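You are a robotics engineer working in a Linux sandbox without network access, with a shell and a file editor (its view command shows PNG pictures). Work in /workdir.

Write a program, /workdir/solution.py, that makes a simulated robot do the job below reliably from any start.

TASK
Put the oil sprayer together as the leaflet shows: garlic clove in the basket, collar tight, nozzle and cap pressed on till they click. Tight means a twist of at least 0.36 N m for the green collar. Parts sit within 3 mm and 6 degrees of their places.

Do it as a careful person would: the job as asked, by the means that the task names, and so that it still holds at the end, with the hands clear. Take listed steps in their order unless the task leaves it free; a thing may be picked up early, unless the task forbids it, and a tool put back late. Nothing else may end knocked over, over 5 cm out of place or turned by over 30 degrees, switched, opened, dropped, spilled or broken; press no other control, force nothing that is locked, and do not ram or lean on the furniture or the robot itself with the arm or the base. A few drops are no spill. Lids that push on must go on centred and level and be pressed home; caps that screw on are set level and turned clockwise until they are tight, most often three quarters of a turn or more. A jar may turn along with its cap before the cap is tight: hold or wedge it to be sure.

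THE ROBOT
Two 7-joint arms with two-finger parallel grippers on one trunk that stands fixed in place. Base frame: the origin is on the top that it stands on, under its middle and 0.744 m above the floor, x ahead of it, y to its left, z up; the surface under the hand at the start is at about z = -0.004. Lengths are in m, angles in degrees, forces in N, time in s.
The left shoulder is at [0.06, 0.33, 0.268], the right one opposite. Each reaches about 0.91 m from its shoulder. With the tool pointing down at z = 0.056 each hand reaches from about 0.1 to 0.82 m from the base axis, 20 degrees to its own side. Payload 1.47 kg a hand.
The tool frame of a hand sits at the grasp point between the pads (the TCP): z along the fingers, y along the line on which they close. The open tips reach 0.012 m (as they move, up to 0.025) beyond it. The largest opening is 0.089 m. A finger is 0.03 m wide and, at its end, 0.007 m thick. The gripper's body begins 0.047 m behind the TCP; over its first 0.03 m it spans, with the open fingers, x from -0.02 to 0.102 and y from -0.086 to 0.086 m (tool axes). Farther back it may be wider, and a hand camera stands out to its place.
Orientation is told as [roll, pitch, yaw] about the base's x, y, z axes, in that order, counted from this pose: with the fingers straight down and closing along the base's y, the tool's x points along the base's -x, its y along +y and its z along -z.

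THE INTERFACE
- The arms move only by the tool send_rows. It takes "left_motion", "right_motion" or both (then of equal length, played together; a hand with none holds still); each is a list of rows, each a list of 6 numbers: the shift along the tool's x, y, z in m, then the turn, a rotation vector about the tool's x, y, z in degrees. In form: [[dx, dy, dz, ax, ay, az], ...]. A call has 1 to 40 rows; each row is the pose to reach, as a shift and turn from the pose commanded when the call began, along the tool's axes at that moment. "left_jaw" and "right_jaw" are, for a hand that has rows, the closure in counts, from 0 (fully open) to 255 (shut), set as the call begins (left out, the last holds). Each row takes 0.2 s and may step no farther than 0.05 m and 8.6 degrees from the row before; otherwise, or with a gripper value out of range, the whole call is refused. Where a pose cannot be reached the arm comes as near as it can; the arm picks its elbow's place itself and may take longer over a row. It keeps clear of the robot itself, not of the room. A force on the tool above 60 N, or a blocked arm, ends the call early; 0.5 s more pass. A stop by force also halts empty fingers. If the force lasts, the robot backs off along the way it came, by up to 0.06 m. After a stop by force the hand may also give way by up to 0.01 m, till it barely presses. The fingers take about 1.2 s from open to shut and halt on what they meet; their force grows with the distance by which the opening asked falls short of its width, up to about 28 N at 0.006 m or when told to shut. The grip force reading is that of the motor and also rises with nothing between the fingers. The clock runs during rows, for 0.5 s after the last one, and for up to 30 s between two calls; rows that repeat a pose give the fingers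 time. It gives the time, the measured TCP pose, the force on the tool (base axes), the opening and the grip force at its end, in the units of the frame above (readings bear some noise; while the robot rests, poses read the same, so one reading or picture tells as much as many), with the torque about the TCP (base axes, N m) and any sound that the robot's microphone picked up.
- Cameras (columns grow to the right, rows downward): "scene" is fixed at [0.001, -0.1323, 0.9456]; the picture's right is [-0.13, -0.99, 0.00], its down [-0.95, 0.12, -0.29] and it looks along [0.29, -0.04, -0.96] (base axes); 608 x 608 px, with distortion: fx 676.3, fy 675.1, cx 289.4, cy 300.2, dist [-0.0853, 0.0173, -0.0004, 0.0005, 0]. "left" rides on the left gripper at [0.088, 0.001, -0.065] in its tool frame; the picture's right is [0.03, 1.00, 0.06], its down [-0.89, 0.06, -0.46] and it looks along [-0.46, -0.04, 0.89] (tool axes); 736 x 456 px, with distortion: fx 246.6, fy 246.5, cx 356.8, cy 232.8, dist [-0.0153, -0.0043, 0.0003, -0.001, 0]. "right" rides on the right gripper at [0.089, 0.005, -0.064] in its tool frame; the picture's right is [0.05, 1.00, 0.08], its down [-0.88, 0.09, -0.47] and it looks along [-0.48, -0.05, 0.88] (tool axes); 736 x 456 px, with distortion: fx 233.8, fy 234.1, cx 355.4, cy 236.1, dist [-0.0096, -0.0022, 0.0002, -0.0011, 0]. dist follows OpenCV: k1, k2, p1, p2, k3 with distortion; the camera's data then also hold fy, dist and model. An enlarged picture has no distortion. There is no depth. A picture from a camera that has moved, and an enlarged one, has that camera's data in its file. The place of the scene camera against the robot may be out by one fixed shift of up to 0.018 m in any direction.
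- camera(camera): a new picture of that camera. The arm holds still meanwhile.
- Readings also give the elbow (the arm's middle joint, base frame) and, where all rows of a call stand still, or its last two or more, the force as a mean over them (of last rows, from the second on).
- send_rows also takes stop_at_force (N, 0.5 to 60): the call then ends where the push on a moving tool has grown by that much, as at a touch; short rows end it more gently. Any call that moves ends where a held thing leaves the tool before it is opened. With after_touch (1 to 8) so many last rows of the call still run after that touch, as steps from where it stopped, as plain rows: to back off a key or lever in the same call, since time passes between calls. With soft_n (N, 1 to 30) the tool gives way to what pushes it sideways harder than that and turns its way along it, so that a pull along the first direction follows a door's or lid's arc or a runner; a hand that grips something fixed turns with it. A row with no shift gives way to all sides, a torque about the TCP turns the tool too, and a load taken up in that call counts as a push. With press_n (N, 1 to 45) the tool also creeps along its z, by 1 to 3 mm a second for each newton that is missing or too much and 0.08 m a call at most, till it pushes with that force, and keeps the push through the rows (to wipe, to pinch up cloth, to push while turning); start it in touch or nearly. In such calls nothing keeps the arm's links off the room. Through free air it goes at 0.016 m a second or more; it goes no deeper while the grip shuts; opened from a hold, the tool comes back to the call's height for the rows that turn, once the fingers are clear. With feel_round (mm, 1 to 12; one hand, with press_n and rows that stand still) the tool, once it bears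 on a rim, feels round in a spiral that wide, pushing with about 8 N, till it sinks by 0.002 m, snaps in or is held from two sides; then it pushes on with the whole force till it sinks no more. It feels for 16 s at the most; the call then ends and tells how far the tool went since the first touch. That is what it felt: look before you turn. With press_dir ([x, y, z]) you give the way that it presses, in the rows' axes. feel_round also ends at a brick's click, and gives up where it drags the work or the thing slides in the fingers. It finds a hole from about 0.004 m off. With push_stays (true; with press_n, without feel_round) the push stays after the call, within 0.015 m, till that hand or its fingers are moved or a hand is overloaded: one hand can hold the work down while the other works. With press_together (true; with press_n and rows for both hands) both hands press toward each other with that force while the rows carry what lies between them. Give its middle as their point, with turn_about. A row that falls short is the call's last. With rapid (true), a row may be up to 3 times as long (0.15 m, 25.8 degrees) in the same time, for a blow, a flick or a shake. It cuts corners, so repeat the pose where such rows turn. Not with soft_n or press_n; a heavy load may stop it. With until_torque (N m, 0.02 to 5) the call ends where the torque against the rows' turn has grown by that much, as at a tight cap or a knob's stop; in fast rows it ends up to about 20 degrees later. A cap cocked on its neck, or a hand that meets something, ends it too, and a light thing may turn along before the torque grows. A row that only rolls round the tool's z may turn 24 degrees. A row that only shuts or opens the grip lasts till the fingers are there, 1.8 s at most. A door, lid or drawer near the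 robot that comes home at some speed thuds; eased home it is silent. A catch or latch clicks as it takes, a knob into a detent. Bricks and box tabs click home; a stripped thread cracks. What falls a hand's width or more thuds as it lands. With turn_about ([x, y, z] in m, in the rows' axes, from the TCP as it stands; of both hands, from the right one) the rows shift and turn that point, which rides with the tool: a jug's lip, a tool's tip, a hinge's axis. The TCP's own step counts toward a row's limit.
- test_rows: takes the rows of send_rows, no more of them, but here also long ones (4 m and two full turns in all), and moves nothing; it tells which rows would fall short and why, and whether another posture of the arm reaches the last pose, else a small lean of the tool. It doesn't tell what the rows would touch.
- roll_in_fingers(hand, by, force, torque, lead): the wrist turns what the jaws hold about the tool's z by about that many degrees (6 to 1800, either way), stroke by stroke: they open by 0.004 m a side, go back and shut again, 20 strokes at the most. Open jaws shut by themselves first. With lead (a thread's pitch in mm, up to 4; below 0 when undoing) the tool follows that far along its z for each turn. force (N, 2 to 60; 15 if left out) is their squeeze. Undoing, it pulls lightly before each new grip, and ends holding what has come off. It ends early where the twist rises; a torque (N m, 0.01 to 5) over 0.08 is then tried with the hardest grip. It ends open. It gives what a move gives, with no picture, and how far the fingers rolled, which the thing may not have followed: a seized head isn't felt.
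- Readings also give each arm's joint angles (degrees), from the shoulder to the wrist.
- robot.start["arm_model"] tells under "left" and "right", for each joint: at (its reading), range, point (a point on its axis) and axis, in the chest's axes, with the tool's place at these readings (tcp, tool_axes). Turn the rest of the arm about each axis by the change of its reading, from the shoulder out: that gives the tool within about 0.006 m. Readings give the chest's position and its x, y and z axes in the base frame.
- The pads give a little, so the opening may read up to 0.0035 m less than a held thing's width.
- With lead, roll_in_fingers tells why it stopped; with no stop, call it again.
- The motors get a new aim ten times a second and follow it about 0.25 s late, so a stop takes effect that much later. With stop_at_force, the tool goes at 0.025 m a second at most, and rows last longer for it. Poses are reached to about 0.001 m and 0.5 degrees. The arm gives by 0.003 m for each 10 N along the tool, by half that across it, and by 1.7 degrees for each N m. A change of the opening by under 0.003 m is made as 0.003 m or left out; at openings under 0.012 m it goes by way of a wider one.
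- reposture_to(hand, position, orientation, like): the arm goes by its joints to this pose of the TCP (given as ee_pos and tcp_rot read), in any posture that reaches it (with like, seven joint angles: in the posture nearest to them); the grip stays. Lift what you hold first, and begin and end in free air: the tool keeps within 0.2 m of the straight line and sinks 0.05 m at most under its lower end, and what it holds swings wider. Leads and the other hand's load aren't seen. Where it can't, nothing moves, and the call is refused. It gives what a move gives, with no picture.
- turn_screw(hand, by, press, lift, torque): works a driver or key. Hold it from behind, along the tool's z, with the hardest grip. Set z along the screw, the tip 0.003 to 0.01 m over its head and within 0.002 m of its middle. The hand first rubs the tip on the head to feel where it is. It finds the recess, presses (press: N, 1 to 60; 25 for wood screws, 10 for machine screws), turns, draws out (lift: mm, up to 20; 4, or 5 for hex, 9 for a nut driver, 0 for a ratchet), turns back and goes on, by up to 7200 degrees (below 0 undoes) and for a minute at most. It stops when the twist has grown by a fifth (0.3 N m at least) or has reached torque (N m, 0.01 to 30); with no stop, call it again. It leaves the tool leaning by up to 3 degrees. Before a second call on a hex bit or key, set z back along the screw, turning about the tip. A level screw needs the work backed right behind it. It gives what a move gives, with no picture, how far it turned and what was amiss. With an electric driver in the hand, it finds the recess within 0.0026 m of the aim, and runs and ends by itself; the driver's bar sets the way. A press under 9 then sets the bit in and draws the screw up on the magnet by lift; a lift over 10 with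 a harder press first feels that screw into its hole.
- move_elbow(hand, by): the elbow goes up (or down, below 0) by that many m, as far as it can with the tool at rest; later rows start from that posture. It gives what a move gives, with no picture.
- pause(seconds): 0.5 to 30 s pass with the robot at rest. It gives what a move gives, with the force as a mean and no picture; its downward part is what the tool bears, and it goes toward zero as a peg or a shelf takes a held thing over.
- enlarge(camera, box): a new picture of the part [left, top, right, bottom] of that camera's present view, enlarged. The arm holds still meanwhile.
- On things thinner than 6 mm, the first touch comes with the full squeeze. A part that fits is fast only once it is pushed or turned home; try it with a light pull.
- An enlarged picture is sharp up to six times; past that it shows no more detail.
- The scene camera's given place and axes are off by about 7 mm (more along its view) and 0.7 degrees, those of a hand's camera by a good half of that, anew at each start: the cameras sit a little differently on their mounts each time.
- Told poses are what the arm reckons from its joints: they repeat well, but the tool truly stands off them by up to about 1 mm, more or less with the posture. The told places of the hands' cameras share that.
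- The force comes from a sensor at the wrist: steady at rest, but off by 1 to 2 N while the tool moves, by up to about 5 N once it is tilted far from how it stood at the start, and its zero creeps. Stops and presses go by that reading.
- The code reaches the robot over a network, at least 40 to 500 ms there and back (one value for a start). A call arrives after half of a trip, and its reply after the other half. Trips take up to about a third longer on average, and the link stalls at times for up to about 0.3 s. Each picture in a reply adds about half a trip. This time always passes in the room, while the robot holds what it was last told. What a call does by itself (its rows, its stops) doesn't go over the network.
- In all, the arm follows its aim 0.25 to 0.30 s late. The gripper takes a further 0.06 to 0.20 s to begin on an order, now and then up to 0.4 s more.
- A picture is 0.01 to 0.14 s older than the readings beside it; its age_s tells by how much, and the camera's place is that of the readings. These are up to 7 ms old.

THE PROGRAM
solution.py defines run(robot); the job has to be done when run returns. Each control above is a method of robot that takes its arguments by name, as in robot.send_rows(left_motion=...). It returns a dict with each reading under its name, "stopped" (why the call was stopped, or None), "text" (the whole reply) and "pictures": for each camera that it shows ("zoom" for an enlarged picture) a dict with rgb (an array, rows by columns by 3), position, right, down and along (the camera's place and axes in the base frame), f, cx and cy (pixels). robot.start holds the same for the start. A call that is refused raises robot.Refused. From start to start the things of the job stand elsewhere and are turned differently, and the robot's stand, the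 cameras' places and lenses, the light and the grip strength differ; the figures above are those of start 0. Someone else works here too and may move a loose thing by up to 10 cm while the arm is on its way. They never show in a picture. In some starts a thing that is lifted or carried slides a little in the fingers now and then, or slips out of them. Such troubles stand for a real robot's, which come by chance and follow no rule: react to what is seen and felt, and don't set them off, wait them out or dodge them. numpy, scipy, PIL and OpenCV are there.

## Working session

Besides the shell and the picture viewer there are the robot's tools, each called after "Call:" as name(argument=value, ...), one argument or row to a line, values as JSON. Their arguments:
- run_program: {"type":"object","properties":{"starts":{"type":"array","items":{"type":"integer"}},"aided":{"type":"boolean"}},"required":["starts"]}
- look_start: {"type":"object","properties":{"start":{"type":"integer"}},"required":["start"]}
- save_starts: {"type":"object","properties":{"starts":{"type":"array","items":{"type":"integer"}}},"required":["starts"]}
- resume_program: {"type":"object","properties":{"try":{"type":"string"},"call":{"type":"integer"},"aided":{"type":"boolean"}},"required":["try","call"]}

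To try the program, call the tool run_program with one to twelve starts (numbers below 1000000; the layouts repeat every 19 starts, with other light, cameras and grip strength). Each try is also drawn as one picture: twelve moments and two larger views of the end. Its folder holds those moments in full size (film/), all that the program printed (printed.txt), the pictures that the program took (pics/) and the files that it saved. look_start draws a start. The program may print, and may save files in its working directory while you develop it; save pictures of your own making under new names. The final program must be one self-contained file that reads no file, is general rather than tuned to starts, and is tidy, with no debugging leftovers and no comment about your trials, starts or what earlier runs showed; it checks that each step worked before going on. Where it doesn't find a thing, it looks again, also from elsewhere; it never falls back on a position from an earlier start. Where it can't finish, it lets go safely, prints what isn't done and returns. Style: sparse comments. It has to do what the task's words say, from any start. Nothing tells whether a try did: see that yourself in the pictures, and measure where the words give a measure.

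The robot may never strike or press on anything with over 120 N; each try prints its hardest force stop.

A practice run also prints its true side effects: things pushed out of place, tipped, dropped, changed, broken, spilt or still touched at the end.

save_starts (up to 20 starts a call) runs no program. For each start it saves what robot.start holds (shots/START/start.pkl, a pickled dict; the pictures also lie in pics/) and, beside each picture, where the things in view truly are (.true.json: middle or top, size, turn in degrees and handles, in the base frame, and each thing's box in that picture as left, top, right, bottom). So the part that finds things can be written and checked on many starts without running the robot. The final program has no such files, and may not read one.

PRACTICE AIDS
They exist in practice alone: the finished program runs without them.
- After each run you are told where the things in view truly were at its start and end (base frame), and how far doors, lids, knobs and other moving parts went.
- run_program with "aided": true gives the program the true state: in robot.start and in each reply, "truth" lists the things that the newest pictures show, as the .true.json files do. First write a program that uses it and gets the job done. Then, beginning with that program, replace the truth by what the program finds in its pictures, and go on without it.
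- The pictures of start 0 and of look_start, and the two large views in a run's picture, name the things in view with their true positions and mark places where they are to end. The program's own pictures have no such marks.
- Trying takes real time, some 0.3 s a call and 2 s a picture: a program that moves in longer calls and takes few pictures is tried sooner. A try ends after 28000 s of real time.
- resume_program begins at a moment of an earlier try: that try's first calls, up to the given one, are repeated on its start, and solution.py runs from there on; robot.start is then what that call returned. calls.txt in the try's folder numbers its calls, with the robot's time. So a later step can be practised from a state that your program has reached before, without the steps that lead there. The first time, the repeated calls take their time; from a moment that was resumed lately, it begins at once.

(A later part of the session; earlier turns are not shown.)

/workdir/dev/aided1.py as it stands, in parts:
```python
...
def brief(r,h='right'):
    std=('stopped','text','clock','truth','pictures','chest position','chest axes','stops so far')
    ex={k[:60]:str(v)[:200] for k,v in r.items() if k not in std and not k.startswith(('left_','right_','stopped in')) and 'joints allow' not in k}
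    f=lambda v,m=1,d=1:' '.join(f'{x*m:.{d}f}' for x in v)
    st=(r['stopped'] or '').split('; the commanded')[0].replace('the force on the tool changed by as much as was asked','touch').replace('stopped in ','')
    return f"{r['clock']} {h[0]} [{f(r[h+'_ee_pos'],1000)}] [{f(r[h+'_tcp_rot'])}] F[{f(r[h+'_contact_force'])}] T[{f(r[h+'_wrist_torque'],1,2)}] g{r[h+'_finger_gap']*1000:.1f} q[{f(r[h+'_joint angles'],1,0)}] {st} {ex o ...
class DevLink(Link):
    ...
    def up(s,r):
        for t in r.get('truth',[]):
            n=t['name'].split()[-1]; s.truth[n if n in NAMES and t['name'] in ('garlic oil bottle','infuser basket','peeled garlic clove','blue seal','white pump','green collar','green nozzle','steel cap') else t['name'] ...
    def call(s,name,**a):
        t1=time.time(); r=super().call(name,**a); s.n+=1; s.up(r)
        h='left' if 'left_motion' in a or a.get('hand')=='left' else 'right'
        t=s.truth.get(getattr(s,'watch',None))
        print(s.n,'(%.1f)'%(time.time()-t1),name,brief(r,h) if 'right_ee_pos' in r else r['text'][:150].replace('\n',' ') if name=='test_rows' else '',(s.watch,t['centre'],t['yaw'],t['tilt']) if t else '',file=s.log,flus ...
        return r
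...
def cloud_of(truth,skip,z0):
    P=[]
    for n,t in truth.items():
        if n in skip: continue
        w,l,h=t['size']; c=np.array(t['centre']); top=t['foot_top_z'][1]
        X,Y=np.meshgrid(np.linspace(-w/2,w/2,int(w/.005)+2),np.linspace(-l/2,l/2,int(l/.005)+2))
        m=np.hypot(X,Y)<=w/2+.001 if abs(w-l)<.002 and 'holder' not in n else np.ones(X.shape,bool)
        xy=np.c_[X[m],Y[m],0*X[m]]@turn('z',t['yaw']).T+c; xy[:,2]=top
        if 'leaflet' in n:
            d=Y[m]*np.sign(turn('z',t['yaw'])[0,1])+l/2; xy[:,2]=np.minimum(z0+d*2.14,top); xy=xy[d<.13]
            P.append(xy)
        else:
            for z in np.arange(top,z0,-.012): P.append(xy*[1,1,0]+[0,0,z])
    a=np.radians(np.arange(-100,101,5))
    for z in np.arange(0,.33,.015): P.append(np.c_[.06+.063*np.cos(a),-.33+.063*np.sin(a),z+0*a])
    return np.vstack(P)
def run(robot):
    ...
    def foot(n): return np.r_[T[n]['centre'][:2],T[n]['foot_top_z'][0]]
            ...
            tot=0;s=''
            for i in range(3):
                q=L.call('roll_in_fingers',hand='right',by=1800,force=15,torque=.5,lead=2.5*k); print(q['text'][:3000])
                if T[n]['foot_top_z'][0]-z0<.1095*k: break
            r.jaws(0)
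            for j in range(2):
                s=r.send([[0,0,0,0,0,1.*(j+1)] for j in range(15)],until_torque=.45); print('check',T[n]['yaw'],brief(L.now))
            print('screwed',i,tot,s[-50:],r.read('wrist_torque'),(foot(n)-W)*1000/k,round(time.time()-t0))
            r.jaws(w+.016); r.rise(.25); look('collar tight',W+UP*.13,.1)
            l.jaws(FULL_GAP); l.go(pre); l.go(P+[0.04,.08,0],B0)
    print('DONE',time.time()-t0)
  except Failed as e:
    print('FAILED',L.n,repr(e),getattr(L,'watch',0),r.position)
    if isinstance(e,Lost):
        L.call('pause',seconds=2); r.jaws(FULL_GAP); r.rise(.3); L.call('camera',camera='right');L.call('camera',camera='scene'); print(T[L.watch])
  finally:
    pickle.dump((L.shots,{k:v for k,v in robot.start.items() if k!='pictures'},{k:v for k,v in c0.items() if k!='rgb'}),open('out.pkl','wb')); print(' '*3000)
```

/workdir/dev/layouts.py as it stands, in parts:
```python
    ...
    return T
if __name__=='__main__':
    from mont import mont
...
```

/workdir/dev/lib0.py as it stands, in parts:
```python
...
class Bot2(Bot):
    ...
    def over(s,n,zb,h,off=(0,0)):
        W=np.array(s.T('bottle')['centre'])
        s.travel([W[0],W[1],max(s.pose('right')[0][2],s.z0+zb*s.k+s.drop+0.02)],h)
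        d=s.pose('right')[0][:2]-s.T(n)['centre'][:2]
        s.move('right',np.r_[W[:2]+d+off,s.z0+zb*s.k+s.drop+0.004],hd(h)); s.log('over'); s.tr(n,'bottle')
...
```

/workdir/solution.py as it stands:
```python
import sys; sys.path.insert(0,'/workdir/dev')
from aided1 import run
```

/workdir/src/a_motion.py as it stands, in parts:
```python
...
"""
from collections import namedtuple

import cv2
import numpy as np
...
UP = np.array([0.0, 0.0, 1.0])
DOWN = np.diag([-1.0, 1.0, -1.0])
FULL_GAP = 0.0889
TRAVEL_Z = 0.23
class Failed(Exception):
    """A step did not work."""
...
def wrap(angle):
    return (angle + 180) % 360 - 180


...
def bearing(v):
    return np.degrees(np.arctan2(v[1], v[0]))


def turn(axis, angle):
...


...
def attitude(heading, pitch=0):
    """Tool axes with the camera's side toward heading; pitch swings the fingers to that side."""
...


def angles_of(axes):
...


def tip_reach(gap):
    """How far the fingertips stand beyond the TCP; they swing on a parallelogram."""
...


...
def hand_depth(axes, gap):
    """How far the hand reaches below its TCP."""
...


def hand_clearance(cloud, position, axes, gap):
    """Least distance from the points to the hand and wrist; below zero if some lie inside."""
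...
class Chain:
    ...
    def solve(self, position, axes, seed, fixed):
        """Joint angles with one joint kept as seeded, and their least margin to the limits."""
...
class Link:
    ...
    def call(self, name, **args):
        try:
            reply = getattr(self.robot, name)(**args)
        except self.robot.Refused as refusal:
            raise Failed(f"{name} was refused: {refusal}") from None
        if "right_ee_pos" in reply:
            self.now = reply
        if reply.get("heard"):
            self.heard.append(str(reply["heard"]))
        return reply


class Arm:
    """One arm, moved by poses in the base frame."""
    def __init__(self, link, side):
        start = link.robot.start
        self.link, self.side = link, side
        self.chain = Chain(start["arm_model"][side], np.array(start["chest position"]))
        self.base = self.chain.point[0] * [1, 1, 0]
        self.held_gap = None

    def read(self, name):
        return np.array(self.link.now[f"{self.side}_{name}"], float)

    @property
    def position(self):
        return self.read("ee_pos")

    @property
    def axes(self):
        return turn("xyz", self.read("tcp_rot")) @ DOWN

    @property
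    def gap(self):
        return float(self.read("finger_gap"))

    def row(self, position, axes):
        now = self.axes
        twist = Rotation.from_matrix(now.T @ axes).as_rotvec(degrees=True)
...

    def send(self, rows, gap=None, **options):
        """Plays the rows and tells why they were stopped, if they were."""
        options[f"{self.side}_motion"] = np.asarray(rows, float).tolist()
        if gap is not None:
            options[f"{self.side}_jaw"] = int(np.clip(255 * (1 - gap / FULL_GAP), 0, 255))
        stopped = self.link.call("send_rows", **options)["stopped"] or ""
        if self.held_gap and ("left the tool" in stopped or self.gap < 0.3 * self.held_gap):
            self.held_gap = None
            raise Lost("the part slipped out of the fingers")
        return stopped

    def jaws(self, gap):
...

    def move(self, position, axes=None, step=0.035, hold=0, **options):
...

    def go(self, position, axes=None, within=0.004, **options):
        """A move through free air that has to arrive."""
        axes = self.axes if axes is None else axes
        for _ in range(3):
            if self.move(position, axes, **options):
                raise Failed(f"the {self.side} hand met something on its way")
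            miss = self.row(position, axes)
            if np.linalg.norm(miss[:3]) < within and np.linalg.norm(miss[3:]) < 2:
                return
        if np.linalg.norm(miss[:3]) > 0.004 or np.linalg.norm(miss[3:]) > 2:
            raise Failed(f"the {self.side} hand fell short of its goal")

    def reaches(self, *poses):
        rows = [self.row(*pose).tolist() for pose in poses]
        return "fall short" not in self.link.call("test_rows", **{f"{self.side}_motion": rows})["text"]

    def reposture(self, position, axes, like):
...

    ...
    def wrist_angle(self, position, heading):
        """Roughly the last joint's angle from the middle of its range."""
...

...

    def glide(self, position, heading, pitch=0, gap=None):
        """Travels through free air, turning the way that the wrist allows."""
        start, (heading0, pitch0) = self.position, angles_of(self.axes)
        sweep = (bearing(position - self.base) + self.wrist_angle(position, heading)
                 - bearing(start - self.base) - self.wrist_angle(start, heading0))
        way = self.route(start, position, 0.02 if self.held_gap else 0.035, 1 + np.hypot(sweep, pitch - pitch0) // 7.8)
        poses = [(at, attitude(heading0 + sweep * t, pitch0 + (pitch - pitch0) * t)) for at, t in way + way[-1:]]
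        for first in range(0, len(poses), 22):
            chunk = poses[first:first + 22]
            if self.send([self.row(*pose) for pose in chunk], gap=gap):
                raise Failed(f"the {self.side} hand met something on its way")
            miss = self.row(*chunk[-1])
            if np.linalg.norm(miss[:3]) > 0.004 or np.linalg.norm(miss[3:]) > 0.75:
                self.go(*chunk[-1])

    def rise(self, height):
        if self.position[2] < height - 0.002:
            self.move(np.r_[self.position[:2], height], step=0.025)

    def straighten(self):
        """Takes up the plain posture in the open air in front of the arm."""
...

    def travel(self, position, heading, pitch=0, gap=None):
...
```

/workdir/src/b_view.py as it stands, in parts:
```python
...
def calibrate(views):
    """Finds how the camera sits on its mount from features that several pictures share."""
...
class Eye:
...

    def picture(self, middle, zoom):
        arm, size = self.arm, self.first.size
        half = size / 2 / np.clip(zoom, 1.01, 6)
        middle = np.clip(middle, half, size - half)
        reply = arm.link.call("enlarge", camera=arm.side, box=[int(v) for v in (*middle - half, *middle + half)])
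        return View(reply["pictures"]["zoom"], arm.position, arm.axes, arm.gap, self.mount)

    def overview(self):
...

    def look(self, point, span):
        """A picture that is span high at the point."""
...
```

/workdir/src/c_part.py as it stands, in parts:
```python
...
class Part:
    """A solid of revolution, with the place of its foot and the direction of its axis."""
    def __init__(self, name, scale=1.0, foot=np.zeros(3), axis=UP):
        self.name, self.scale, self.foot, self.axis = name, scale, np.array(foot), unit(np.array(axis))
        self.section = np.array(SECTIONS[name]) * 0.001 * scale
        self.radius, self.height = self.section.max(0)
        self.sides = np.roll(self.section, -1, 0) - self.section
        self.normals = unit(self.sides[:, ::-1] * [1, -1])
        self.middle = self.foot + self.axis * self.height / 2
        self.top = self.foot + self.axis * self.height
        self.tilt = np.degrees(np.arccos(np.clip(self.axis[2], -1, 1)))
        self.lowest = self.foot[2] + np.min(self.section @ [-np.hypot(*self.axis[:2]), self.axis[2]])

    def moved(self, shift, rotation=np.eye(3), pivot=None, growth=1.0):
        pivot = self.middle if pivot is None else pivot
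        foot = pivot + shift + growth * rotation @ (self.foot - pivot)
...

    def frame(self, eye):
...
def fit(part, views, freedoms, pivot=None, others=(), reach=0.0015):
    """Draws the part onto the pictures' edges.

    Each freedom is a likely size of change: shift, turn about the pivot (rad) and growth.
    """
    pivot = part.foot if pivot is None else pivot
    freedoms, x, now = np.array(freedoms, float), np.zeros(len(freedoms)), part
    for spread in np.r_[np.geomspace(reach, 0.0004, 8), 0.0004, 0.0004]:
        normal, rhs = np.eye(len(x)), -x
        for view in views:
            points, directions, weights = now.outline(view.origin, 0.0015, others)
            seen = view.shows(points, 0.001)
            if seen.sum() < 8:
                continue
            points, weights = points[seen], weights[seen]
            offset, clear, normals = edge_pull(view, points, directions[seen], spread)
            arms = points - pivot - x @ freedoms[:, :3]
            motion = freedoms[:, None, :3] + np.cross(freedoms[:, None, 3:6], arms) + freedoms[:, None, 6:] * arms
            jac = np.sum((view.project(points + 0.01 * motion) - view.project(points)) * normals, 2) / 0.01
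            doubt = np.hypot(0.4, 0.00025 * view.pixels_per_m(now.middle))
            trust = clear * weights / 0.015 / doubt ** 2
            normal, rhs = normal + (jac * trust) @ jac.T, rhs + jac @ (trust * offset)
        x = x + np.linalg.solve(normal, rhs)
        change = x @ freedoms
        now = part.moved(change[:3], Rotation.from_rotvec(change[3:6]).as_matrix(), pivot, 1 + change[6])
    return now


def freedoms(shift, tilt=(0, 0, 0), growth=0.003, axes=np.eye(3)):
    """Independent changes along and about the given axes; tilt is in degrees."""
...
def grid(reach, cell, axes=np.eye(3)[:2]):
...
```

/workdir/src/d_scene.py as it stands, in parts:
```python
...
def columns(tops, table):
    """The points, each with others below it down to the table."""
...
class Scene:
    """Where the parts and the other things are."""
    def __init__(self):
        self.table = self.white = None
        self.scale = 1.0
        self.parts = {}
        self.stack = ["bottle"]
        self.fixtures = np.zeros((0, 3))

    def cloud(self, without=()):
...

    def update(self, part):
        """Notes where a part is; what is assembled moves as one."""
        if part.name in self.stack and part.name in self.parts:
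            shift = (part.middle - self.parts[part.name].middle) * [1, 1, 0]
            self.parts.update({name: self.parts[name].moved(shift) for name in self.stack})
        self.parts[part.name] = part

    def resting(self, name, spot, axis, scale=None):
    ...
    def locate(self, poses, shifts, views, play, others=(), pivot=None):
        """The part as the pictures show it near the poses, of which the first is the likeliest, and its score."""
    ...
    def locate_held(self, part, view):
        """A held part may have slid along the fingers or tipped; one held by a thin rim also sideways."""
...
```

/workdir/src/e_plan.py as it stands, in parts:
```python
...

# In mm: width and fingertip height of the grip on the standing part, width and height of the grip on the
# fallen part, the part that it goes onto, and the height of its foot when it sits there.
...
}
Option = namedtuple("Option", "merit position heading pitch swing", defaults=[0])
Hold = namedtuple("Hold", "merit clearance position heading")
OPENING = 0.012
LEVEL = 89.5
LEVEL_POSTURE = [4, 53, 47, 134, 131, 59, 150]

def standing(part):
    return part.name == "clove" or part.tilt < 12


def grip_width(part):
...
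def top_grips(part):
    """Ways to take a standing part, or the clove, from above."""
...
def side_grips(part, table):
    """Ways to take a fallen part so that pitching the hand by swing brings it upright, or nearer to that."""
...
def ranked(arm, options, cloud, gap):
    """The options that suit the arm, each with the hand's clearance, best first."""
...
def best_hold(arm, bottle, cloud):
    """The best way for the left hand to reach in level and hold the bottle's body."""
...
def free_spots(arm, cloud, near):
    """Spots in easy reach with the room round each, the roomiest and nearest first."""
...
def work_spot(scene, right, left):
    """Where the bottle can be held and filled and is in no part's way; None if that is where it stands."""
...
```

```bash
cd /workdir && python - <<'EOF'
import re
p='src/a_motion.py'; s=open(p).read()
old=s[s.index("    def glide(self"):s.index("        for first in range(0, len(poses), 22):")]
new='''    def way(self, start, goal, heading, pitch):
        """Poses from the start to the goal that turn the way that the wrist allows."""
        heading0, pitch0 = angles_of(self.axes)
        sweep = (bearing(goal - self.base) + self.wrist_angle(goal, heading)
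                 - bearing(start - self.base) - self.wrist_angle(start, heading0))
        route = self.route(start, goal, 0.02 if self.held_gap else 0.035, 1 + np.hypot(sweep, pitch - pitch0) // 7.8)
        return [(at, attitude(heading0 + sweep * t, pitch0 + (pitch - pitch0) * t)) for at, t in route + route[-1:]]

    def glide(self, position, heading, pitch=0, gap=None):
        poses = self.way(self.position, position, heading, pitch)
'''
s=s.replace(old,new)
s=s.replace('''    def go(self, position, axes=None, within=0.004, **options):
        """A move through free air that has to arrive."""
        axes = self.axes if axes is None else axes
        for _ in range(3):
            if self.move(position, axes, **options):
                raise Failed(f"the {self.side} hand met something on its way")
            miss = self.row(position, axes)
            if np.linalg.norm(miss[:3]) < within and np.linalg.norm(miss[3:]) < 2:
                return
        if np.linalg.norm(miss[:3]) > 0.004 or np.linalg.norm(miss[3:]) > 2:
            raise Failed(f"the {self.side} hand fell short of its goal")
''','''    def go(self, position, axes=None, **options):
        """A move through free air that has to arrive."""
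        axes = self.axes if axes is None else axes
        for _ in range(3):
            if self.move(position, axes, hold=1, **options):
                raise Failed(f"the {self.side} hand met something on its way")
            miss = self.row(position, axes)
            if np.linalg.norm(miss[:3]) < 0.004 and np.linalg.norm(miss[3:]) < 2:
                return
        raise Failed(f"the {self.side} hand fell short of its goal")

    def shift(self, by, **options):
        return self.move(self.position + by, **options)
''')
s=s.replace('''        self.held_gap = None

    def read''','''        self.held_gap = None
        self.shut = False

    def read''')
s=s.replace('''        if gap is not None:
            options''','''        if gap is not None:
            self.shut = gap == 0
            options''')
s=s.replace("self.move(np.r_[self.position[:2], height], step=0.025)","self.move(np.r_[self.position[:2], height], step=0.02 if self.held_gap else 0.03, hold=1)")
open(p,'w').write(s)

p='src/b_view.py'; s=open(p).read()
s=s.replace('''    def picture(self, middle, zoom):''','''    @property
    def place(self):
        """Where the camera sits in the tool's frame."""
        (position, axes, _), (origin, own_axes) = self.first.hand, self.first.told
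        return axes.T @ (origin + own_axes @ self.mount[:3] - position)

    def picture(self, middle, zoom):''')
open(p,'w').write(s)

p='src/c_part.py'; s=open(p).read()
s=s.replace('''        self.lowest = self.foot[2] + np.min(self.section @ [-np.hypot(*self.axis[:2]), self.axis[2]])
''','''        self.lowest = self.foot[2] + np.min(self.section @ [-np.hypot(*self.axis[:2]), self.axis[2]])
        self.highest = self.foot[2] + np.max(self.section @ [np.hypot(*self.axis[:2]), self.axis[2]])
        self.sole = self.foot if self.tilt < 25 else np.r_[self.middle[:2], self.lowest]
''')
open(p,'w').write(s)
EOF
cat > src/f_job.py <<'EOF'
from e_plan import *

# Poses of the hand (x, y, heading, pitch) from which the table is searched.
SURVEY = [(0.30, -0.62, -90, 0), (0.35, -0.46, -90, 25), (0.28, -0.36, -90, 0), (0.40, -0.46, 0, 0),
          (0.30, -0.56, 90, 25), (0.37, -0.33, 90, 0), (0.28, -0.30, 90, 25), (0.33, -0.02, 90, 0),
          (0.27, 0.08, 90, 25), (0.38, 0.10, 0, 0), (0.24, -0.16, 0, 0), (0.39, -0.14, 0, 0), (0.35, -0.10, -90, 25)]
SURVEY_SHIFTS = [(0, 0, 0.30), (-0.02, 0.035, 0.29), (0.0, -0.04, 0.33)]
# Sideways corrections in mm, ahead and to the left of the camera's side, for a part that does not go in.
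NUDGES = [(0, 0), (0, 0), (1.3, 0), (-1.3, 0), (0, 1.3), (0, -1.3), (2.4, 0), (-2.4, 0)]
LEFT_PARK = np.array([0.33, 0.42, 0.36])
TOUCH = 4
TWIST = 0.46
LEAST_TWIST = 0.38
TRIES = 6


class Job:
    def __init__(self, robot):
        self.link = Link(robot)
        self.right, self.left = Arm(self.link, "right"), Arm(self.link, "left")
        self.eye, self.scene = Eye(self.right), Scene()
        self.shifts = cycle(SURVEY_SHIFTS)
        self.held = None  # the part in the right hand, in the tool's frame
        self.hold = None  # the left hand's hold on the bottle
        self.offered = None  # the part that was last let go over the bottle
        self.done = []

    def survey(self):
        arm, views, shift = self.right, [], np.array(next(self.shifts))
        arm.straighten()
        for x, y, heading, pitch in SURVEY:
            arm.glide(shift + [x, y, 0], heading, pitch, FULL_GAP)
            views.append(self.eye.overview())
        self.eye.mount, features = calibrate(views)
        self.scene.survey(views, features)

    def confirm(self, name, views, rise=0.0005, growth=0.003):
        """Checks in the pictures that the part is still in its place, and notes that place more exactly."""
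        scene = self.scene
        part = scene.parts[name]
        play = freedoms([0.003, 0.003, rise], [0, 0, 20], growth)
        seen, score = scene.locate([part], grid(0.012, 0.001), views, play, scene.others(name), part.middle)
        self.note("confirm", seen, score)
        if score < (0.2 if name == "clove" else 0.3):
            raise Failed(f"the {name} is no longer where it was")
        scene.update(seen)
        return seen

    def note(self, *args):
        pass

    def load(self):
        return self.held.moved(self.right.position, self.right.axes, np.zeros(3))

    def take(self, part):
        self.held = part.moved(-self.right.position, self.right.axes.T, self.right.position)

    def hand_at(self, sole, axes):
        """Where the hand must be for the held part to stand on that point."""
        return sole - self.held.moved(0, axes, np.zeros(3)).sole

    def look_at_load(self):
        """Sees how the part sits in the fingers, and gives the tool axes that would hold it upright."""
        part, axes = self.load(), self.right.axes
        if part.name != "clove":
            view = self.eye.look(part.foot + 0.7 * part.height * part.axis, max(0.07, 0.9 * part.height))
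            seen, score = self.scene.locate_held(part, view)
            self.note("held", seen, score, part)
            if score > 0.25:
                part = seen
                self.take(part)
            if part.tilt < 25 and np.radians(part.tilt) * max(part.height, 2 * part.radius) > 0.0012:
                axes = Rotation.align_vectors([UP], [part.axis])[0].as_matrix() @ axes
        return axes

    def pick(self, name):
        """Takes the part, and tells by how much the hand has to pitch to stand it up."""
        arm, scene = self.right, self.scene
        if name not in scene.parts:
            raise Failed(f"the {name} was not found")
        part = scene.parts[name]
        width, gap = grip_width(part), grip_width(part) + OPENING
        grips = top_grips(part) if standing(part) else side_grips(part, scene.table)
        for clearance, grip in islice(ranked(arm, grips, scene.cloud(scene.group(name)), gap), 8):
            arm.travel(np.r_[grip.position[:2], max(TRAVEL_Z, grip.position[2] + 0.1)], grip.heading, grip.pitch, gap)
            if arm.reaches((grip.position, attitude(grip.heading, grip.pitch))):
                break
        else:
            raise Failed(f"the {name} is out of reach")
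        self.note("grip", clearance, grip)

        def aim():
            seen = scene.parts[name]
            yaw = wrap(bearing(seen.axis) - bearing(part.axis)) * (abs(part.axis[2]) < 0.9)
            position = seen.middle + turn("z", yaw) @ (grip.position - part.middle)
            return np.r_[position[:2], grip.position[2]], attitude(grip.heading + yaw, grip.pitch)

        views = [self.eye.look(part.middle, 0.22)]
        self.confirm(name, views)
        position, axes = aim()
        above = np.r_[position[:2], part.highest + 0.02 + hand_depth(axes, gap)]
        arm.go(above, axes, stop_at_force=8)
        point = scene.parts[name].middle + 0.2 * (part.highest - part.lowest) * UP
        views.append(self.eye.look(point, max(0.07, (0.9 if standing(part) else 1.2) * part.height)))
        seen = self.confirm(name, views if name == "clove" else views[1:], growth=0.003 if name == "clove" else 0.01)
        position, axes = aim()
        if np.linalg.norm(arm.row(np.r_[position[:2], arm.position[2]], axes) / np.repeat([0.002, 4], 3)) > 1:
            arm.go(np.r_[position[:2], above[2]], axes)
        arm.move(position, axes, stop_at_force=TOUCH)
        if arm.position[2] > position[2] + 0.003:
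            raise Failed(f"the fingers met something beside the {name}")
        arm.jaws(0)
        if abs(arm.gap + 0.0005 - width) > 0.004:
            raise Failed(f"the fingers missed the {name}")
        arm.held_gap, across = arm.gap, arm.axes[:, 1]
        self.take(seen.moved(across * (across @ (arm.position - seen.middle))))
        self.offered = None
        return grip.swing

    def carry(self, soles, lift, swing=0):
        """Takes the held part to lift above the handiest of the points, no higher than it must, and tells which."""
        arm, scene = self.right, self.scene
        heading0, pitch = angles_of(arm.axes) + np.array([0, swing])
        cloud = scene.cloud(scene.group(self.held.name))
        options = [Option(-0.0003 * rank - 0.00002 * abs(wrap(heading - heading0)),
                          self.hand_at(sole + 0.004 * UP, attitude(heading, pitch)), heading, pitch)
                   for rank, sole in enumerate(soles) for heading in heading0 + np.arange(0, 360, 10)]
        beside = cloud if len(soles) > 1 else scene.cloud(scene.stack + [self.held.name])
        clearance, goal = next(ranked(arm, options, beside, arm.gap + OPENING), (0, None))
        if goal is None:
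            raise Failed(f"the {self.held.name} cannot be brought to its place")
        self.note("carry", clearance, goal)
        tree, skin = cKDTree(cloud), self.held.skin(0.006)
        lowest = goal.position[2] + lift - 0.004

        def clear(at, axes):
            points = at + skin @ axes.T
            return min(tree.query(points)[0].min(), hand_clearance(cloud, at, axes, arm.gap),
                       points[:, 2].min() - scene.table, at[2] - hand_depth(axes, arm.gap) - scene.table) > 0.014

        height = max(lowest, arm.position[2] + 0.02)
        while height < 0.32 and not all(clear(*pose) for pose in arm.way(
                np.r_[arm.position[:2], height], np.r_[goal.position[:2], height], goal.heading, pitch)):
            height += 0.015
        arm.rise(height)
        arm.glide(np.r_[goal.position[:2], height], goal.heading, pitch)
        if height > lowest + 0.002:
            arm.go(np.r_[goal.position[:2], lowest], stop_at_force=8)
        return min(soles, key=lambda sole: np.linalg.norm(sole - self.load().sole))

    def lower(self, sole, axes, above):
        """Lines the held part up above the point and lowers it until it touches; tells how high it stopped."""
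        arm = self.right
        arm.go(self.hand_at(sole + above * UP, axes), axes, step=0.015)
        for _ in range(3):
            miss = (sole - self.load().sole) * [1, 1, 0]
            if np.linalg.norm(miss) > 0.0005:
                arm.shift(0.6 * miss)
        arm.shift((sole[2] - 0.003 - self.load().sole[2]) * UP, step=0.005, stop_at_force=TOUCH)
        return self.load().sole[2] - sole[2]

    def release(self):
        arm, part = self.right, self.load()
        self.held = None
        arm.jaws(arm.gap + OPENING)
        arm.rise(max(arm.position[2] + 0.05, part.highest + 0.02 + hand_depth(arm.axes, arm.gap)))
        return part

    def set_down(self, spots=None, swing=0):
        scene = self.scene
        if spots is None:
            spots = free_spots(self.right, scene.cloud(scene.group(self.held.name)), self.load().middle)[0][:12]
        sole = self.carry([np.r_[spot, scene.table] for spot in spots], 0.025, swing)
        if self.lower(sole, self.look_at_load(), 0.015) > 0.012:
            scene.fixtures = np.vstack([scene.fixtures, columns(self.load().sole[None], scene.table)])
            raise Failed(f"something is in the way under the {self.held.name}")
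        part = self.release()
        axis = UP if part.tilt < 25 and part.name != "clove" else part.axis
        scene.update(scene.resting(part.name, part.middle, axis, part.scale))

    def push(self, force):
        """Pushes straight down in steps, up to the force, and tells whether there was a click."""
        arm, heard = self.right, len(self.link.heard)
        start, zero, sent = arm.position, self.zero, np.zeros(3)
        for _ in range(25):
            load = arm.read("contact_force") - zero
            if "snap" in str(self.link.heard[heard:]) or load[2] > force - 2 or arm.position[2] < start[2] - 0.011:
                break
            step = 0.6 * (start - arm.position) + 0.00015 * load
            step[2] = -min(0.003, 0.0003 * (force - load[2]) + 0.0005)
            if arm.shift(step):
                sent[:] = 0
                break
            sent += step
        self.note("push", arm.read("contact_force") - zero, arm.position - start, sent)
        arm.shift(arm.position - start - sent if sent.any() else 0.002 * UP)
        return "snap" in str(self.link.heard[heard:])

    def insert(self):
        """Sets the held part onto the bottle and tells whether it clicked."""
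        arm, scene, name = self.right, self.scene, self.held.name
        onto = STEPS[name].onto
        self.carry([seat(scene, name)], entry(scene) - seat(scene, name)[2] + 0.025)
        self.offered, over, axes = name, arm.position, arm.axes
        ahead = turn("z", angles_of(axes)[0])
        for nudge in NUDGES:
            arm.rise(over[2])
            arm.go(over - 0.03 * ahead[:, 0], step=0.015)
            self.confirm(onto, [self.eye.look(scene.parts[onto].top - 0.015 * UP, 0.1)], rise=0.001)
            self.zero = arm.read("contact_force")
            sole = seat(scene, name) + ahead[:, :2] @ nudge * 0.001
            high = self.lower(sole, self.look_at_load(), entry(scene) - sole[2] + 0.006)
            if not self.sits(high):
                arm.shift(-(high + 0.003) * UP, step=0.005, stop_at_force=TOUCH)
                high = self.load().sole[2] - sole[2]
            self.note("lowered", self.load(), high, nudge)
            if self.sits(high):
                clicked = name in CLICKING and self.push(13)
                self.release()
                return clicked
        raise Failed(f"the {name} does not go in")

    def sits(self, high):
        """Whether the held part is far enough in to be let go; the fingertips may reach the rim before it."""
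        arm, name = self.right, self.held.name
        tips = arm.position[2] - hand_depth(arm.axes, arm.gap) - entry(self.scene)
        return high < 0.001 * STEPS[name].slack or (name in ("basket", "clove", "seal") and tips < 0.003)

    def inspect(self, name):
        """Looks for the part on the bottle, and tells whether it sits level and at its height there."""
        arm, scene = self.right, self.scene
        part = Part(name, scene.scale, seat(scene, name))
        if np.linalg.norm(arm.position - part.top) > 0.09:
            self.hover(part.top + 0.06 * UP, FULL_GAP / 2)
        view = self.eye.look(part.top - 0.015 * UP, 0.1)
        poses = [part.moved(rise * UP) for rise in (0, -0.002, 0.002, 0.004, 0.006, 0.009)]
        others = [scene.parts[below] for below in scene.stack if below != name]
        play = freedoms([0.002, 0.002, 0.003], [3, 3, 0])
        seen, score = scene.locate(poses, grid(0.005, 0.001), [view], play, others, part.top)
        self.note("inspect", seen, score, part)
        if score < 0.3:
            return None
        scene.parts[name] = seen
        return seen.top[2] < part.top[2] + 0.003 and seen.tilt < 4.5

    def hover(self, position, gap):
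        options = [Option(0, position, heading, 0) for heading in range(-180, 180, 10)]
        best = next(ranked(self.right, options, self.scene.cloud(self.scene.stack), gap), (0, options[18]))[1]
        self.right.travel(np.r_[position[:2], max(position[2], TRAVEL_Z)], best.heading, 0, gap)
        self.right.go(position, stop_at_force=8)

    def press(self, name, force):
        """Presses on the part's top with the fingertips, and tells whether it clicked."""
        arm, part = self.right, self.scene.parts[name]
        gap = max(0, part.radius - 0.005) if name in ("cap", "basket", "seal", "collar") else 0
        self.hover(part.top + (tip_reach(gap) + 0.012) * UP, gap)
        self.zero = arm.read("contact_force")
        arm.shift(-0.02 * UP, step=0.005, stop_at_force=TOUCH)
        clicked = self.push(force)
        arm.go(arm.position + 0.02 * UP)
        arm.go(arm.position + 0.02 * UP, gap=0.05)
        return clicked

    def clove_inside(self):
        arm, basket = self.right, self.scene.parts["basket"]
        if np.linalg.norm(arm.position - basket.top) > 0.09:
            self.hover(basket.top + 0.06 * UP, FULL_GAP / 2)
        arm.go(np.r_[(basket.top - arm.axes @ self.eye.place)[:2], arm.position[2]])
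        self.eye.look(basket.top, 0.06)
        self.note("bore")
        return True

    def stand_up(self, name):
        for _ in range(4):
            if name not in self.scene.parts or standing(self.scene.parts[name]):
                return
            self.set_down(swing=self.pick(name))
        raise Failed(f"the {name} does not stand up")

    def place_bottle(self):
        missing = [name for name in STEPS if name not in self.scene.parts]
        if missing:
            raise Failed(f"not found: {', '.join(missing)}")
        self.stand_up("bottle")
        spot = work_spot(self.scene, self.right, self.left)
        if spot is not None:
            self.pick("bottle")
            self.set_down([spot])
            bottle = self.scene.parts["bottle"]
            self.confirm("bottle", [self.eye.look(bottle.top - 0.015 * UP, 0.1)])

    def install(self, name):
        scene = self.scene
        check = self.clove_inside if name == "clove" else lambda: self.inspect(name)
        seated = check() if self.offered == name else None
        if not seated and not (seated is False and name in CLICKING):
            self.stand_up(name)
            self.pick(name)
            self.clicked = self.insert()
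            seated = check()
        if seated is False and name in CLICKING:
            seated = scene.parts[name].tilt < 10
        elif seated is False and name != "clove":
            self.press(name, 7)
            seated = check()
        if not seated:
            raise Failed(f"the {name} does not sit in its place")
        if name == "clove":
            scene.parts[name] = Part(name, scene.scale, scene.parts["basket"].foot + 0.002 * UP)
        else:
            seen = scene.parts[name]
            scene.parts[name] = Part(name, seen.scale, seen.top - seen.height * UP)
        scene.stack.append(name)
        if name == "basket":
            self.clove_inside()

    def click(self, name):
        if not self.clicked:
            self.inspect(name)
            self.clicked = self.press(name, 52)
            if not self.inspect(name) or not self.clicked:
                raise Failed(f"the {name} did not click")

    def stand_back(self):
        self.right.travel(self.right.base + [0.26, -0.2, 0.3], -90)

    def hold_bottle(self):
        left, bottle = self.left, self.scene.parts["bottle"]
        hold = best_hold(left, bottle, self.scene.cloud(self.scene.stack))
        if hold.position is None:
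            raise Failed("the left hand cannot reach the bottle")
        self.note("hold", hold)
        self.stand_back()
        ready, level = np.array([0.28, 0, 0.3]), attitude(-90, LEVEL)
        if abs(left.axes[2, 2]) > 0.5:
            left.go(np.array([0.33, 0.25, 0.36]))
        left.reposture(ready, level, left.chain.solve(ready, level, LEVEL_POSTURE, 6)[0])
        self.hold = hold
        left.go(np.r_[hold.position[:2], 0.22], attitude(hold.heading, LEVEL))
        left.go(hold.position, attitude(hold.heading, LEVEL), stop_at_force=8)
        left.jaws(0)
        if abs(left.gap - 2 * bottle.radius) > 0.005:
            raise Failed("the left hand missed the bottle")

    def release_bottle(self):
        self.stand_back()
        self.left.jaws(FULL_GAP)
        self.left.rise(0.22)
        self.left.go(np.array([0.32, 0.08, 0.3]), attitude(-90, LEVEL))
        self.hold = None

    def twist(self, angle, rate, **options):
        """Sets the jaws, then rolls the tool clockwise by the angle; tells whether the torque stopped it."""
        count = int(np.ceil(abs(angle) / rate))
        stopped = self.right.send([[0, 0, 0, 0, 0, angle * i / count] for i in range(count + 1)], **options)
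        if stopped and "torque" not in stopped:
            raise Failed("the hand met something while it turned the collar")
        return bool(stopped)

    def tighten(self):
        arm, scene = self.right, self.scene
        self.hold_bottle()
        collar = scene.parts["collar"]
        first = min(self.hold.heading + 55, bearing(collar.foot - arm.base) + 140)
        last = max(self.hold.heading - 55, bearing(collar.foot - arm.base) - 145)
        width, axes = grip_width(collar), attitude(first)
        reach = (0.006 + tip_reach(width)) * UP
        arm.travel(np.r_[collar.foot[:2], TRAVEL_Z], first, 0, width + OPENING)
        arm.go(collar.foot + reach + 0.05 * UP)
        grip = self.confirm("collar", [self.eye.look(collar.top - 0.015 * UP, 0.1)], rise=0.002).foot + reach
        arm.go(grip, axes, stop_at_force=8)
        turned, tight = 0, False
        while not tight and turned < 2100:
            torque = TWIST if turned < 1650 else LEAST_TWIST
            arm.jaws(0)
            if abs(arm.gap - width) > 0.004:
                raise Failed("the fingers missed the collar")
            stopped = self.twist(first - last, 12, press_n=5, until_torque=torque)
            stroke = wrap(first - angles_of(arm.axes)[0])
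            turned += stroke
            self.twist(-max(stroke, 1), 22, gap=width + OPENING)
            arm.go(grip - UP * min(0.007, LEAD * turned / 360), axes)
            if stopped:
                tight = self.twist(24, 1.5, gap=0, until_torque=torque)
                self.twist(-max(wrap(first - angles_of(arm.axes)[0]), 1), 22, gap=width + OPENING)
            self.note("stroke", turned, stopped, tight)
        arm.go(arm.position + 0.05 * UP)
        scene.tight = True
        seated = self.inspect("collar")
        self.release_bottle()
        if not (tight and seated):
            raise Failed("the collar is not tight")

    def withdraw(self):
        """Puts down what is held and takes both hands clear."""
        arm = self.right
        if arm.held_gap:
            self.set_down()
        self.held = None
        if arm.shut:
            arm.jaws(arm.gap + OPENING)
        arm.rise(0.3)
        if self.hold:
            self.release_bottle()

    def persist(self, step, *args):
        """Does the step; after a mishap, clears the hands, looks at everything anew and tries again."""
        for attempt in range(TRIES):
            try:
                if attempt or self.scene.table is None:
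                    self.withdraw()
                    self.park_left()
                    self.survey()
                return step(*args)
            except Failed as failure:
                print(f"Trouble: {failure}.")
        raise Failed("out of tries")

    def park_left(self):
        left = self.left
        if abs(left.axes[2, 2]) < 0.5:
            spot = np.array([0.33, 0.25, 0.36])
            left.reposture(spot, DOWN, [50, -41, -21, 128, -14, 92, -147])
        if np.linalg.norm(left.position - LEFT_PARK) > 0.01:
            left.go(LEFT_PARK)

    def plan(self):
        yield "bottle in place", self.place_bottle
        for name in list(STEPS)[1:]:
            yield f"{name} put on", self.install, name
            if name == "collar":
                yield "collar tight", self.tighten
            if name in CLICKING:
                yield f"{name} clicked home", self.click, name


def run(robot, job_class=Job):
    cv2.setNumThreads(1)
    job = job_class(robot)
    steps = list(job.plan())
    try:
        while steps:
            job.persist(*steps[0][1:])
            steps.pop(0)
    except Failed:
        print("Not done:", ", ".join(step[0] for step in steps))
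    try:
        job.withdraw()
        job.stand_back()
    except Failed as failure:
        print(f"The hands are not clear: {failure}.")
EOF
python - <<'EOF'
p='/workdir/src/e_plan.py'; s=open(p).read()
old=s[s.index("# In mm: width"):s.index("Option = ")]
new='''# In mm: width and fingertip height of the grip on the standing part, width and height of the grip on the fallen
# part, the part that it goes onto, the height of its foot when it sits there, and how far short it may be let go.
Step = namedtuple("Step", "width tips side_width side_height onto seat slack")
STEPS = {
    "bottle": Step(42, 104, 58, 62, None, 0, 0),
    "basket": Step(40.2, 99, 33, 62, "bottle", 14, 9),
    "clove": Step(16.3, 2, 16.3, 12, "basket", 119, 2),
    "seal": Step(41, 3, 41, 8, "basket", 115, 3.5),
    "pump": Step(15, 44.5, 39, 41, "seal", 86, 4),
    "collar": Step(52, 8, 52, 14, "pump", 115.5, 4),
    "nozzle": Step(16, 4, 16, 10, "pump", 147.4, 12),
    "cap": Step(42, 14, 42, 22, "collar", 133, 4.5),
}
CLICKING = ("nozzle", "cap")
TIGHT_SEAT = 108
LEAD = 0.0025
'''
s=s.replace(old,new)
s=s.replace('''def standing(part):''','''def seat(scene, name):
    """Where the part's foot belongs, reckoned from the part that it goes onto."""
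    def height(which):
        return 0.001 * scene.scale * (TIGHT_SEAT if which == "collar" and scene.tight else STEPS[which].seat)

    below = scene.parts[STEPS[name].onto]
    reckoned = below.top[2] - Part(below.name, scene.scale).height - height(below.name)
    return np.r_[below.top[:2], (scene.table + reckoned) / 2 + height(name)]


def entry(scene):
    return max(scene.parts[name].highest for name in scene.stack)


def standing(part):''')
open(p,'w').write(s)
p='/workdir/src/d_scene.py'; s=open(p).read()
s=s.replace('''        self.stack = ["bottle"]
''','''        self.stack = ["bottle"]
        self.tight = False
''')
s=s.replace('''    def update(self, part):''','''    def group(self, name):
        return self.stack if name in self.stack else [name]

    def update(self, part):''')
open(p,'w').write(s)
p='/workdir/src/a_motion.py'; s=open(p).read()
s=s.replace("from collections import namedtuple\n","from collections import namedtuple\nfrom itertools import cycle, islice\n")
open(p,'w').write(s)
EOF
cat > dev/build.py <<'EOF'
import re,sys,glob
def build():
    out=[]
    for f in sorted(glob.glob('/workdir/src/[a-z]_*.py')):
        out.append(re.sub(r'^from [a-z]_\w+ import \*\n+','',open(f).read()).rstrip('\n'))
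    return '\n\n\n'.join(out)+'\n'
if __name__=='__main__':
    s=build()
    if len(sys.argv)>1: s+='\n\n'+open('/workdir/dev/wrap.py').read()+''.join('\n'+open(f).read() for f in sys.argv[2:])
    open('/workdir/solution.py','w').write(s); print(s.count('\n'),'lines')
EOF
cat > dev/wrap.py <<'EOF'
import pickle,time,sys,traceback,warnings; warnings.simplefilter('ignore')
np.set_printoptions(precision=4,suppress=True,linewidth=200)
FULL=dict(zip(('garlic oil bottle','infuser basket','peeled garlic clove','blue seal','white pump','green collar','green nozzle','steel cap'),STEPS))
def brief(r,h='right'):
    std=('stopped','text','clock','truth','pictures','chest position','chest axes','stops so far')
    ex={k[:60]:str(v)[:200] for k,v in r.items() if k not in std and not k.startswith(('left_','right_','stopped in')) and 'joints allow' not in k}
    f=lambda v,m=1,d=1:' '.join(f'{x*m:.{d}f}' for x in v)
    st=(r['stopped'] or '').split('; the commanded')[0].replace('the force on the tool changed by as much as was asked','touch').replace('stopped in ','').replace('the torque grew by the amount asked','TQ').replace(' (right hand)','')
    return f"{r['clock']} {h[0]} [{f(r[h+'_ee_pos'],1000)}] [{f(r[h+'_tcp_rot'])}] F[{f(r[h+'_contact_force'])}] T[{f(r[h+'_wrist_torque'],1,2)}] g{r[h+'_finger_gap']*1000:.1f} q[{f(r[h+'_joint angles'],1,0)}] {st} {ex or ''}"
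Link0=Link
class Link(Link0):
    n=0; watch=None
    def __init__(s,robot):
        super().__init__(robot); s.truth={}; s.up(robot.start); s.log=open('log.txt','w'); s.t0=time.time()
    def up(s,r):
        for t in r.get('truth',[]): s.truth[FULL.get(t['name'],t['name'])]=t
    def call(s,name,**a):
        t1=time.time()
        try: r=super().call(name,**a)
        except Failed as e: print('REFUSED',e,file=s.log,flush=True); raise
        s.n+=1; s.up(r)
        h='left' if 'left_motion' in a or a.get('hand')=='left' else 'right'
        t=s.truth.get(s.watch)
        print(s.n,'(%.1f)'%(time.time()-t1),name[:4],brief(r,h) if 'right_ee_pos' in r else r['text'][:150].replace('\n',' ') if name=='test_rows' else '','%s %s y%s t%s'%(s.watch,' '.join('%.0f'%(x*1000) for x in t['centre']),t['yaw'],t['tilt']) if t else '',file=s.log,flush=True)
        return r
Eye0=Eye
class Eye(Eye0):
    shots=[]
    def picture(s,middle,zoom):
        v=super().picture(middle,zoom); L=s.arm.link
        o,A=v.told; pic=dict(position=o,right=A[:,0],down=A[:,1],along=A[:,2],f=v.f,cx=v.middle[0]+.5,cy=v.middle[1]+.5)
        s.shots.append(dict(tag='%s %s'%(L.watch,sys._getframe(2).f_code.co_name),n=L.n,p=v.hand[0],R=v.hand[1],gap=v.hand[2],truth=dict(L.truth),pic=pic,mount=s.mount))
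        return v
def mm(v): return '['+' '.join('%.1f'%(x*1000) for x in np.ravel(v))+']'
class DevJob(Job):
    scenes=[]
    def say(s,*a): print('#',s.link.n,*a,file=s.link.log,flush=True); print(s.link.n,'%ds'%(time.time()-s.link.t0),*a,file=NOTES,flush=True)
    def err(s,p):
        t=s.link.truth.get(p.name); A=turn('z',angles_of(s.right.axes)[0])
        return '%s k%.3f tilt %.1f'%(p.name,p.scale,p.tilt)+(' (%s) err%s'%(t['tilt'],mm((p.middle-t['centre'])@A)) if t else ' at'+mm(p.middle))
    def note(s,kind,*a):
        o=[]
        for i,x in enumerate(a):
            if isinstance(x,Part): o.append(s.err(x) if not i else 'moved'+mm((a[0].top-x.top)@turn('z',angles_of(s.right.axes)[0])))
            elif isinstance(x,Option): o.append('%s h%.0f p%.0f s%.0f'%(mm(x.position),x.heading,x.pitch,x.swing))
            elif isinstance(x,float): o.append('%.4g'%x)
            else: o.append(str(x))
        s.say(kind,*o)
    def persist(s,step,*a):
        s.link.watch=a[0] if a else 'collar' if 'tight' in step.__name__ else 'bottle'
        def wrapped(*a):
            s.say('STEP',step.__name__,*a); s.scenes.append((s.link.n,step.__name__,a,s.dump()))
            try: return step(*a)
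            except Failed as e: s.say('TROUBLE',e); raise
        super().persist(wrapped,*a)
    def dump(s):
        d=dict(vars(s.scene)); d['stack']=list(d['stack']); d['parts']={n:(p.name,p.scale,p.foot,p.axis) for n,p in d['parts'].items()}; d['mount']=s.eye.mount; return d
    def survey(s):
        super().survey(); T=s.link.truth
        s.say('SURVEY table %.4f k %.3f'%(s.scene.table,s.scene.scale),'true %.4f %.3f'%(T['bottle']['foot_top_z'][0],max(T['bottle']['size'])/.118) if 'bottle' in T else '','missing',[n for n in STEPS if n not in s.scene.parts],*[s.err(p) for p in s.scene.parts.values() if p.name in T and p.name not in s.scene.stack[1:] and (np.linalg.norm(p.middle-T[p.name]['centre'])>.003 or not standing(p))])
    def result(s):
        T=s.link.truth
        if 'bottle' not in T: return s.say('END',s.link.heard,s.link.now['clock'])
        b=T['bottle']; k=max(b['size'])/.118; o=[]
        for n in list(STEPS)[1:]:
            t=T[n]; e=np.r_[np.subtract(t['centre'],b['centre'])[:2],t['foot_top_z'][0]-b['foot_top_z'][0]-k*.001*dict(collar=108,clove=16).get(n,STEPS[n].seat)]
            o.append('%s%s t%s%s'%(n[:3],mm(e),t['tilt'],' BAD' if np.linalg.norm(e)>(.012 if n=='clove' else .0028) or (n!='clove' and t['tilt']>4) else ''))
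        s.say('END',*o,s.link.heard,s.link.now['clock'])
run0=run
def run(robot):
    global NOTES
    NOTES=open('notes.txt','w'); J=[]
    def make(robot): J.append(DevJob(robot)); return J[0]
    try: run0(robot,make); J[0].result()
    except Exception: print(traceback.format_exc(),file=NOTES,flush=True)
    finally:
        pickle.dump((Eye.shots,{k:v for k,v in robot.start.items() if k!='pictures'},{k:v for k,v in robot.start['pictures']['right'].items() if k!='rgb'}),open('out.pkl','wb'))
        pickle.dump(DevJob.scenes,open('scenes.pkl','wb')); print(' '*3000)
EOF
python dev/build.py dev && python -c "import solution" && grep -n "clove" runs/016_start1[01]/printed.txt | grep option
```

```text
1543 lines
runs/016_start10/printed.txt:8:clove option 0 0.0046 [ 0.439  -0.119   0.0228] 5.0 0 False
runs/016_start11/printed.txt:8:clove option 0 -0.0044 [ 0.422  -0.298   0.0229] 91.0 0 False
```

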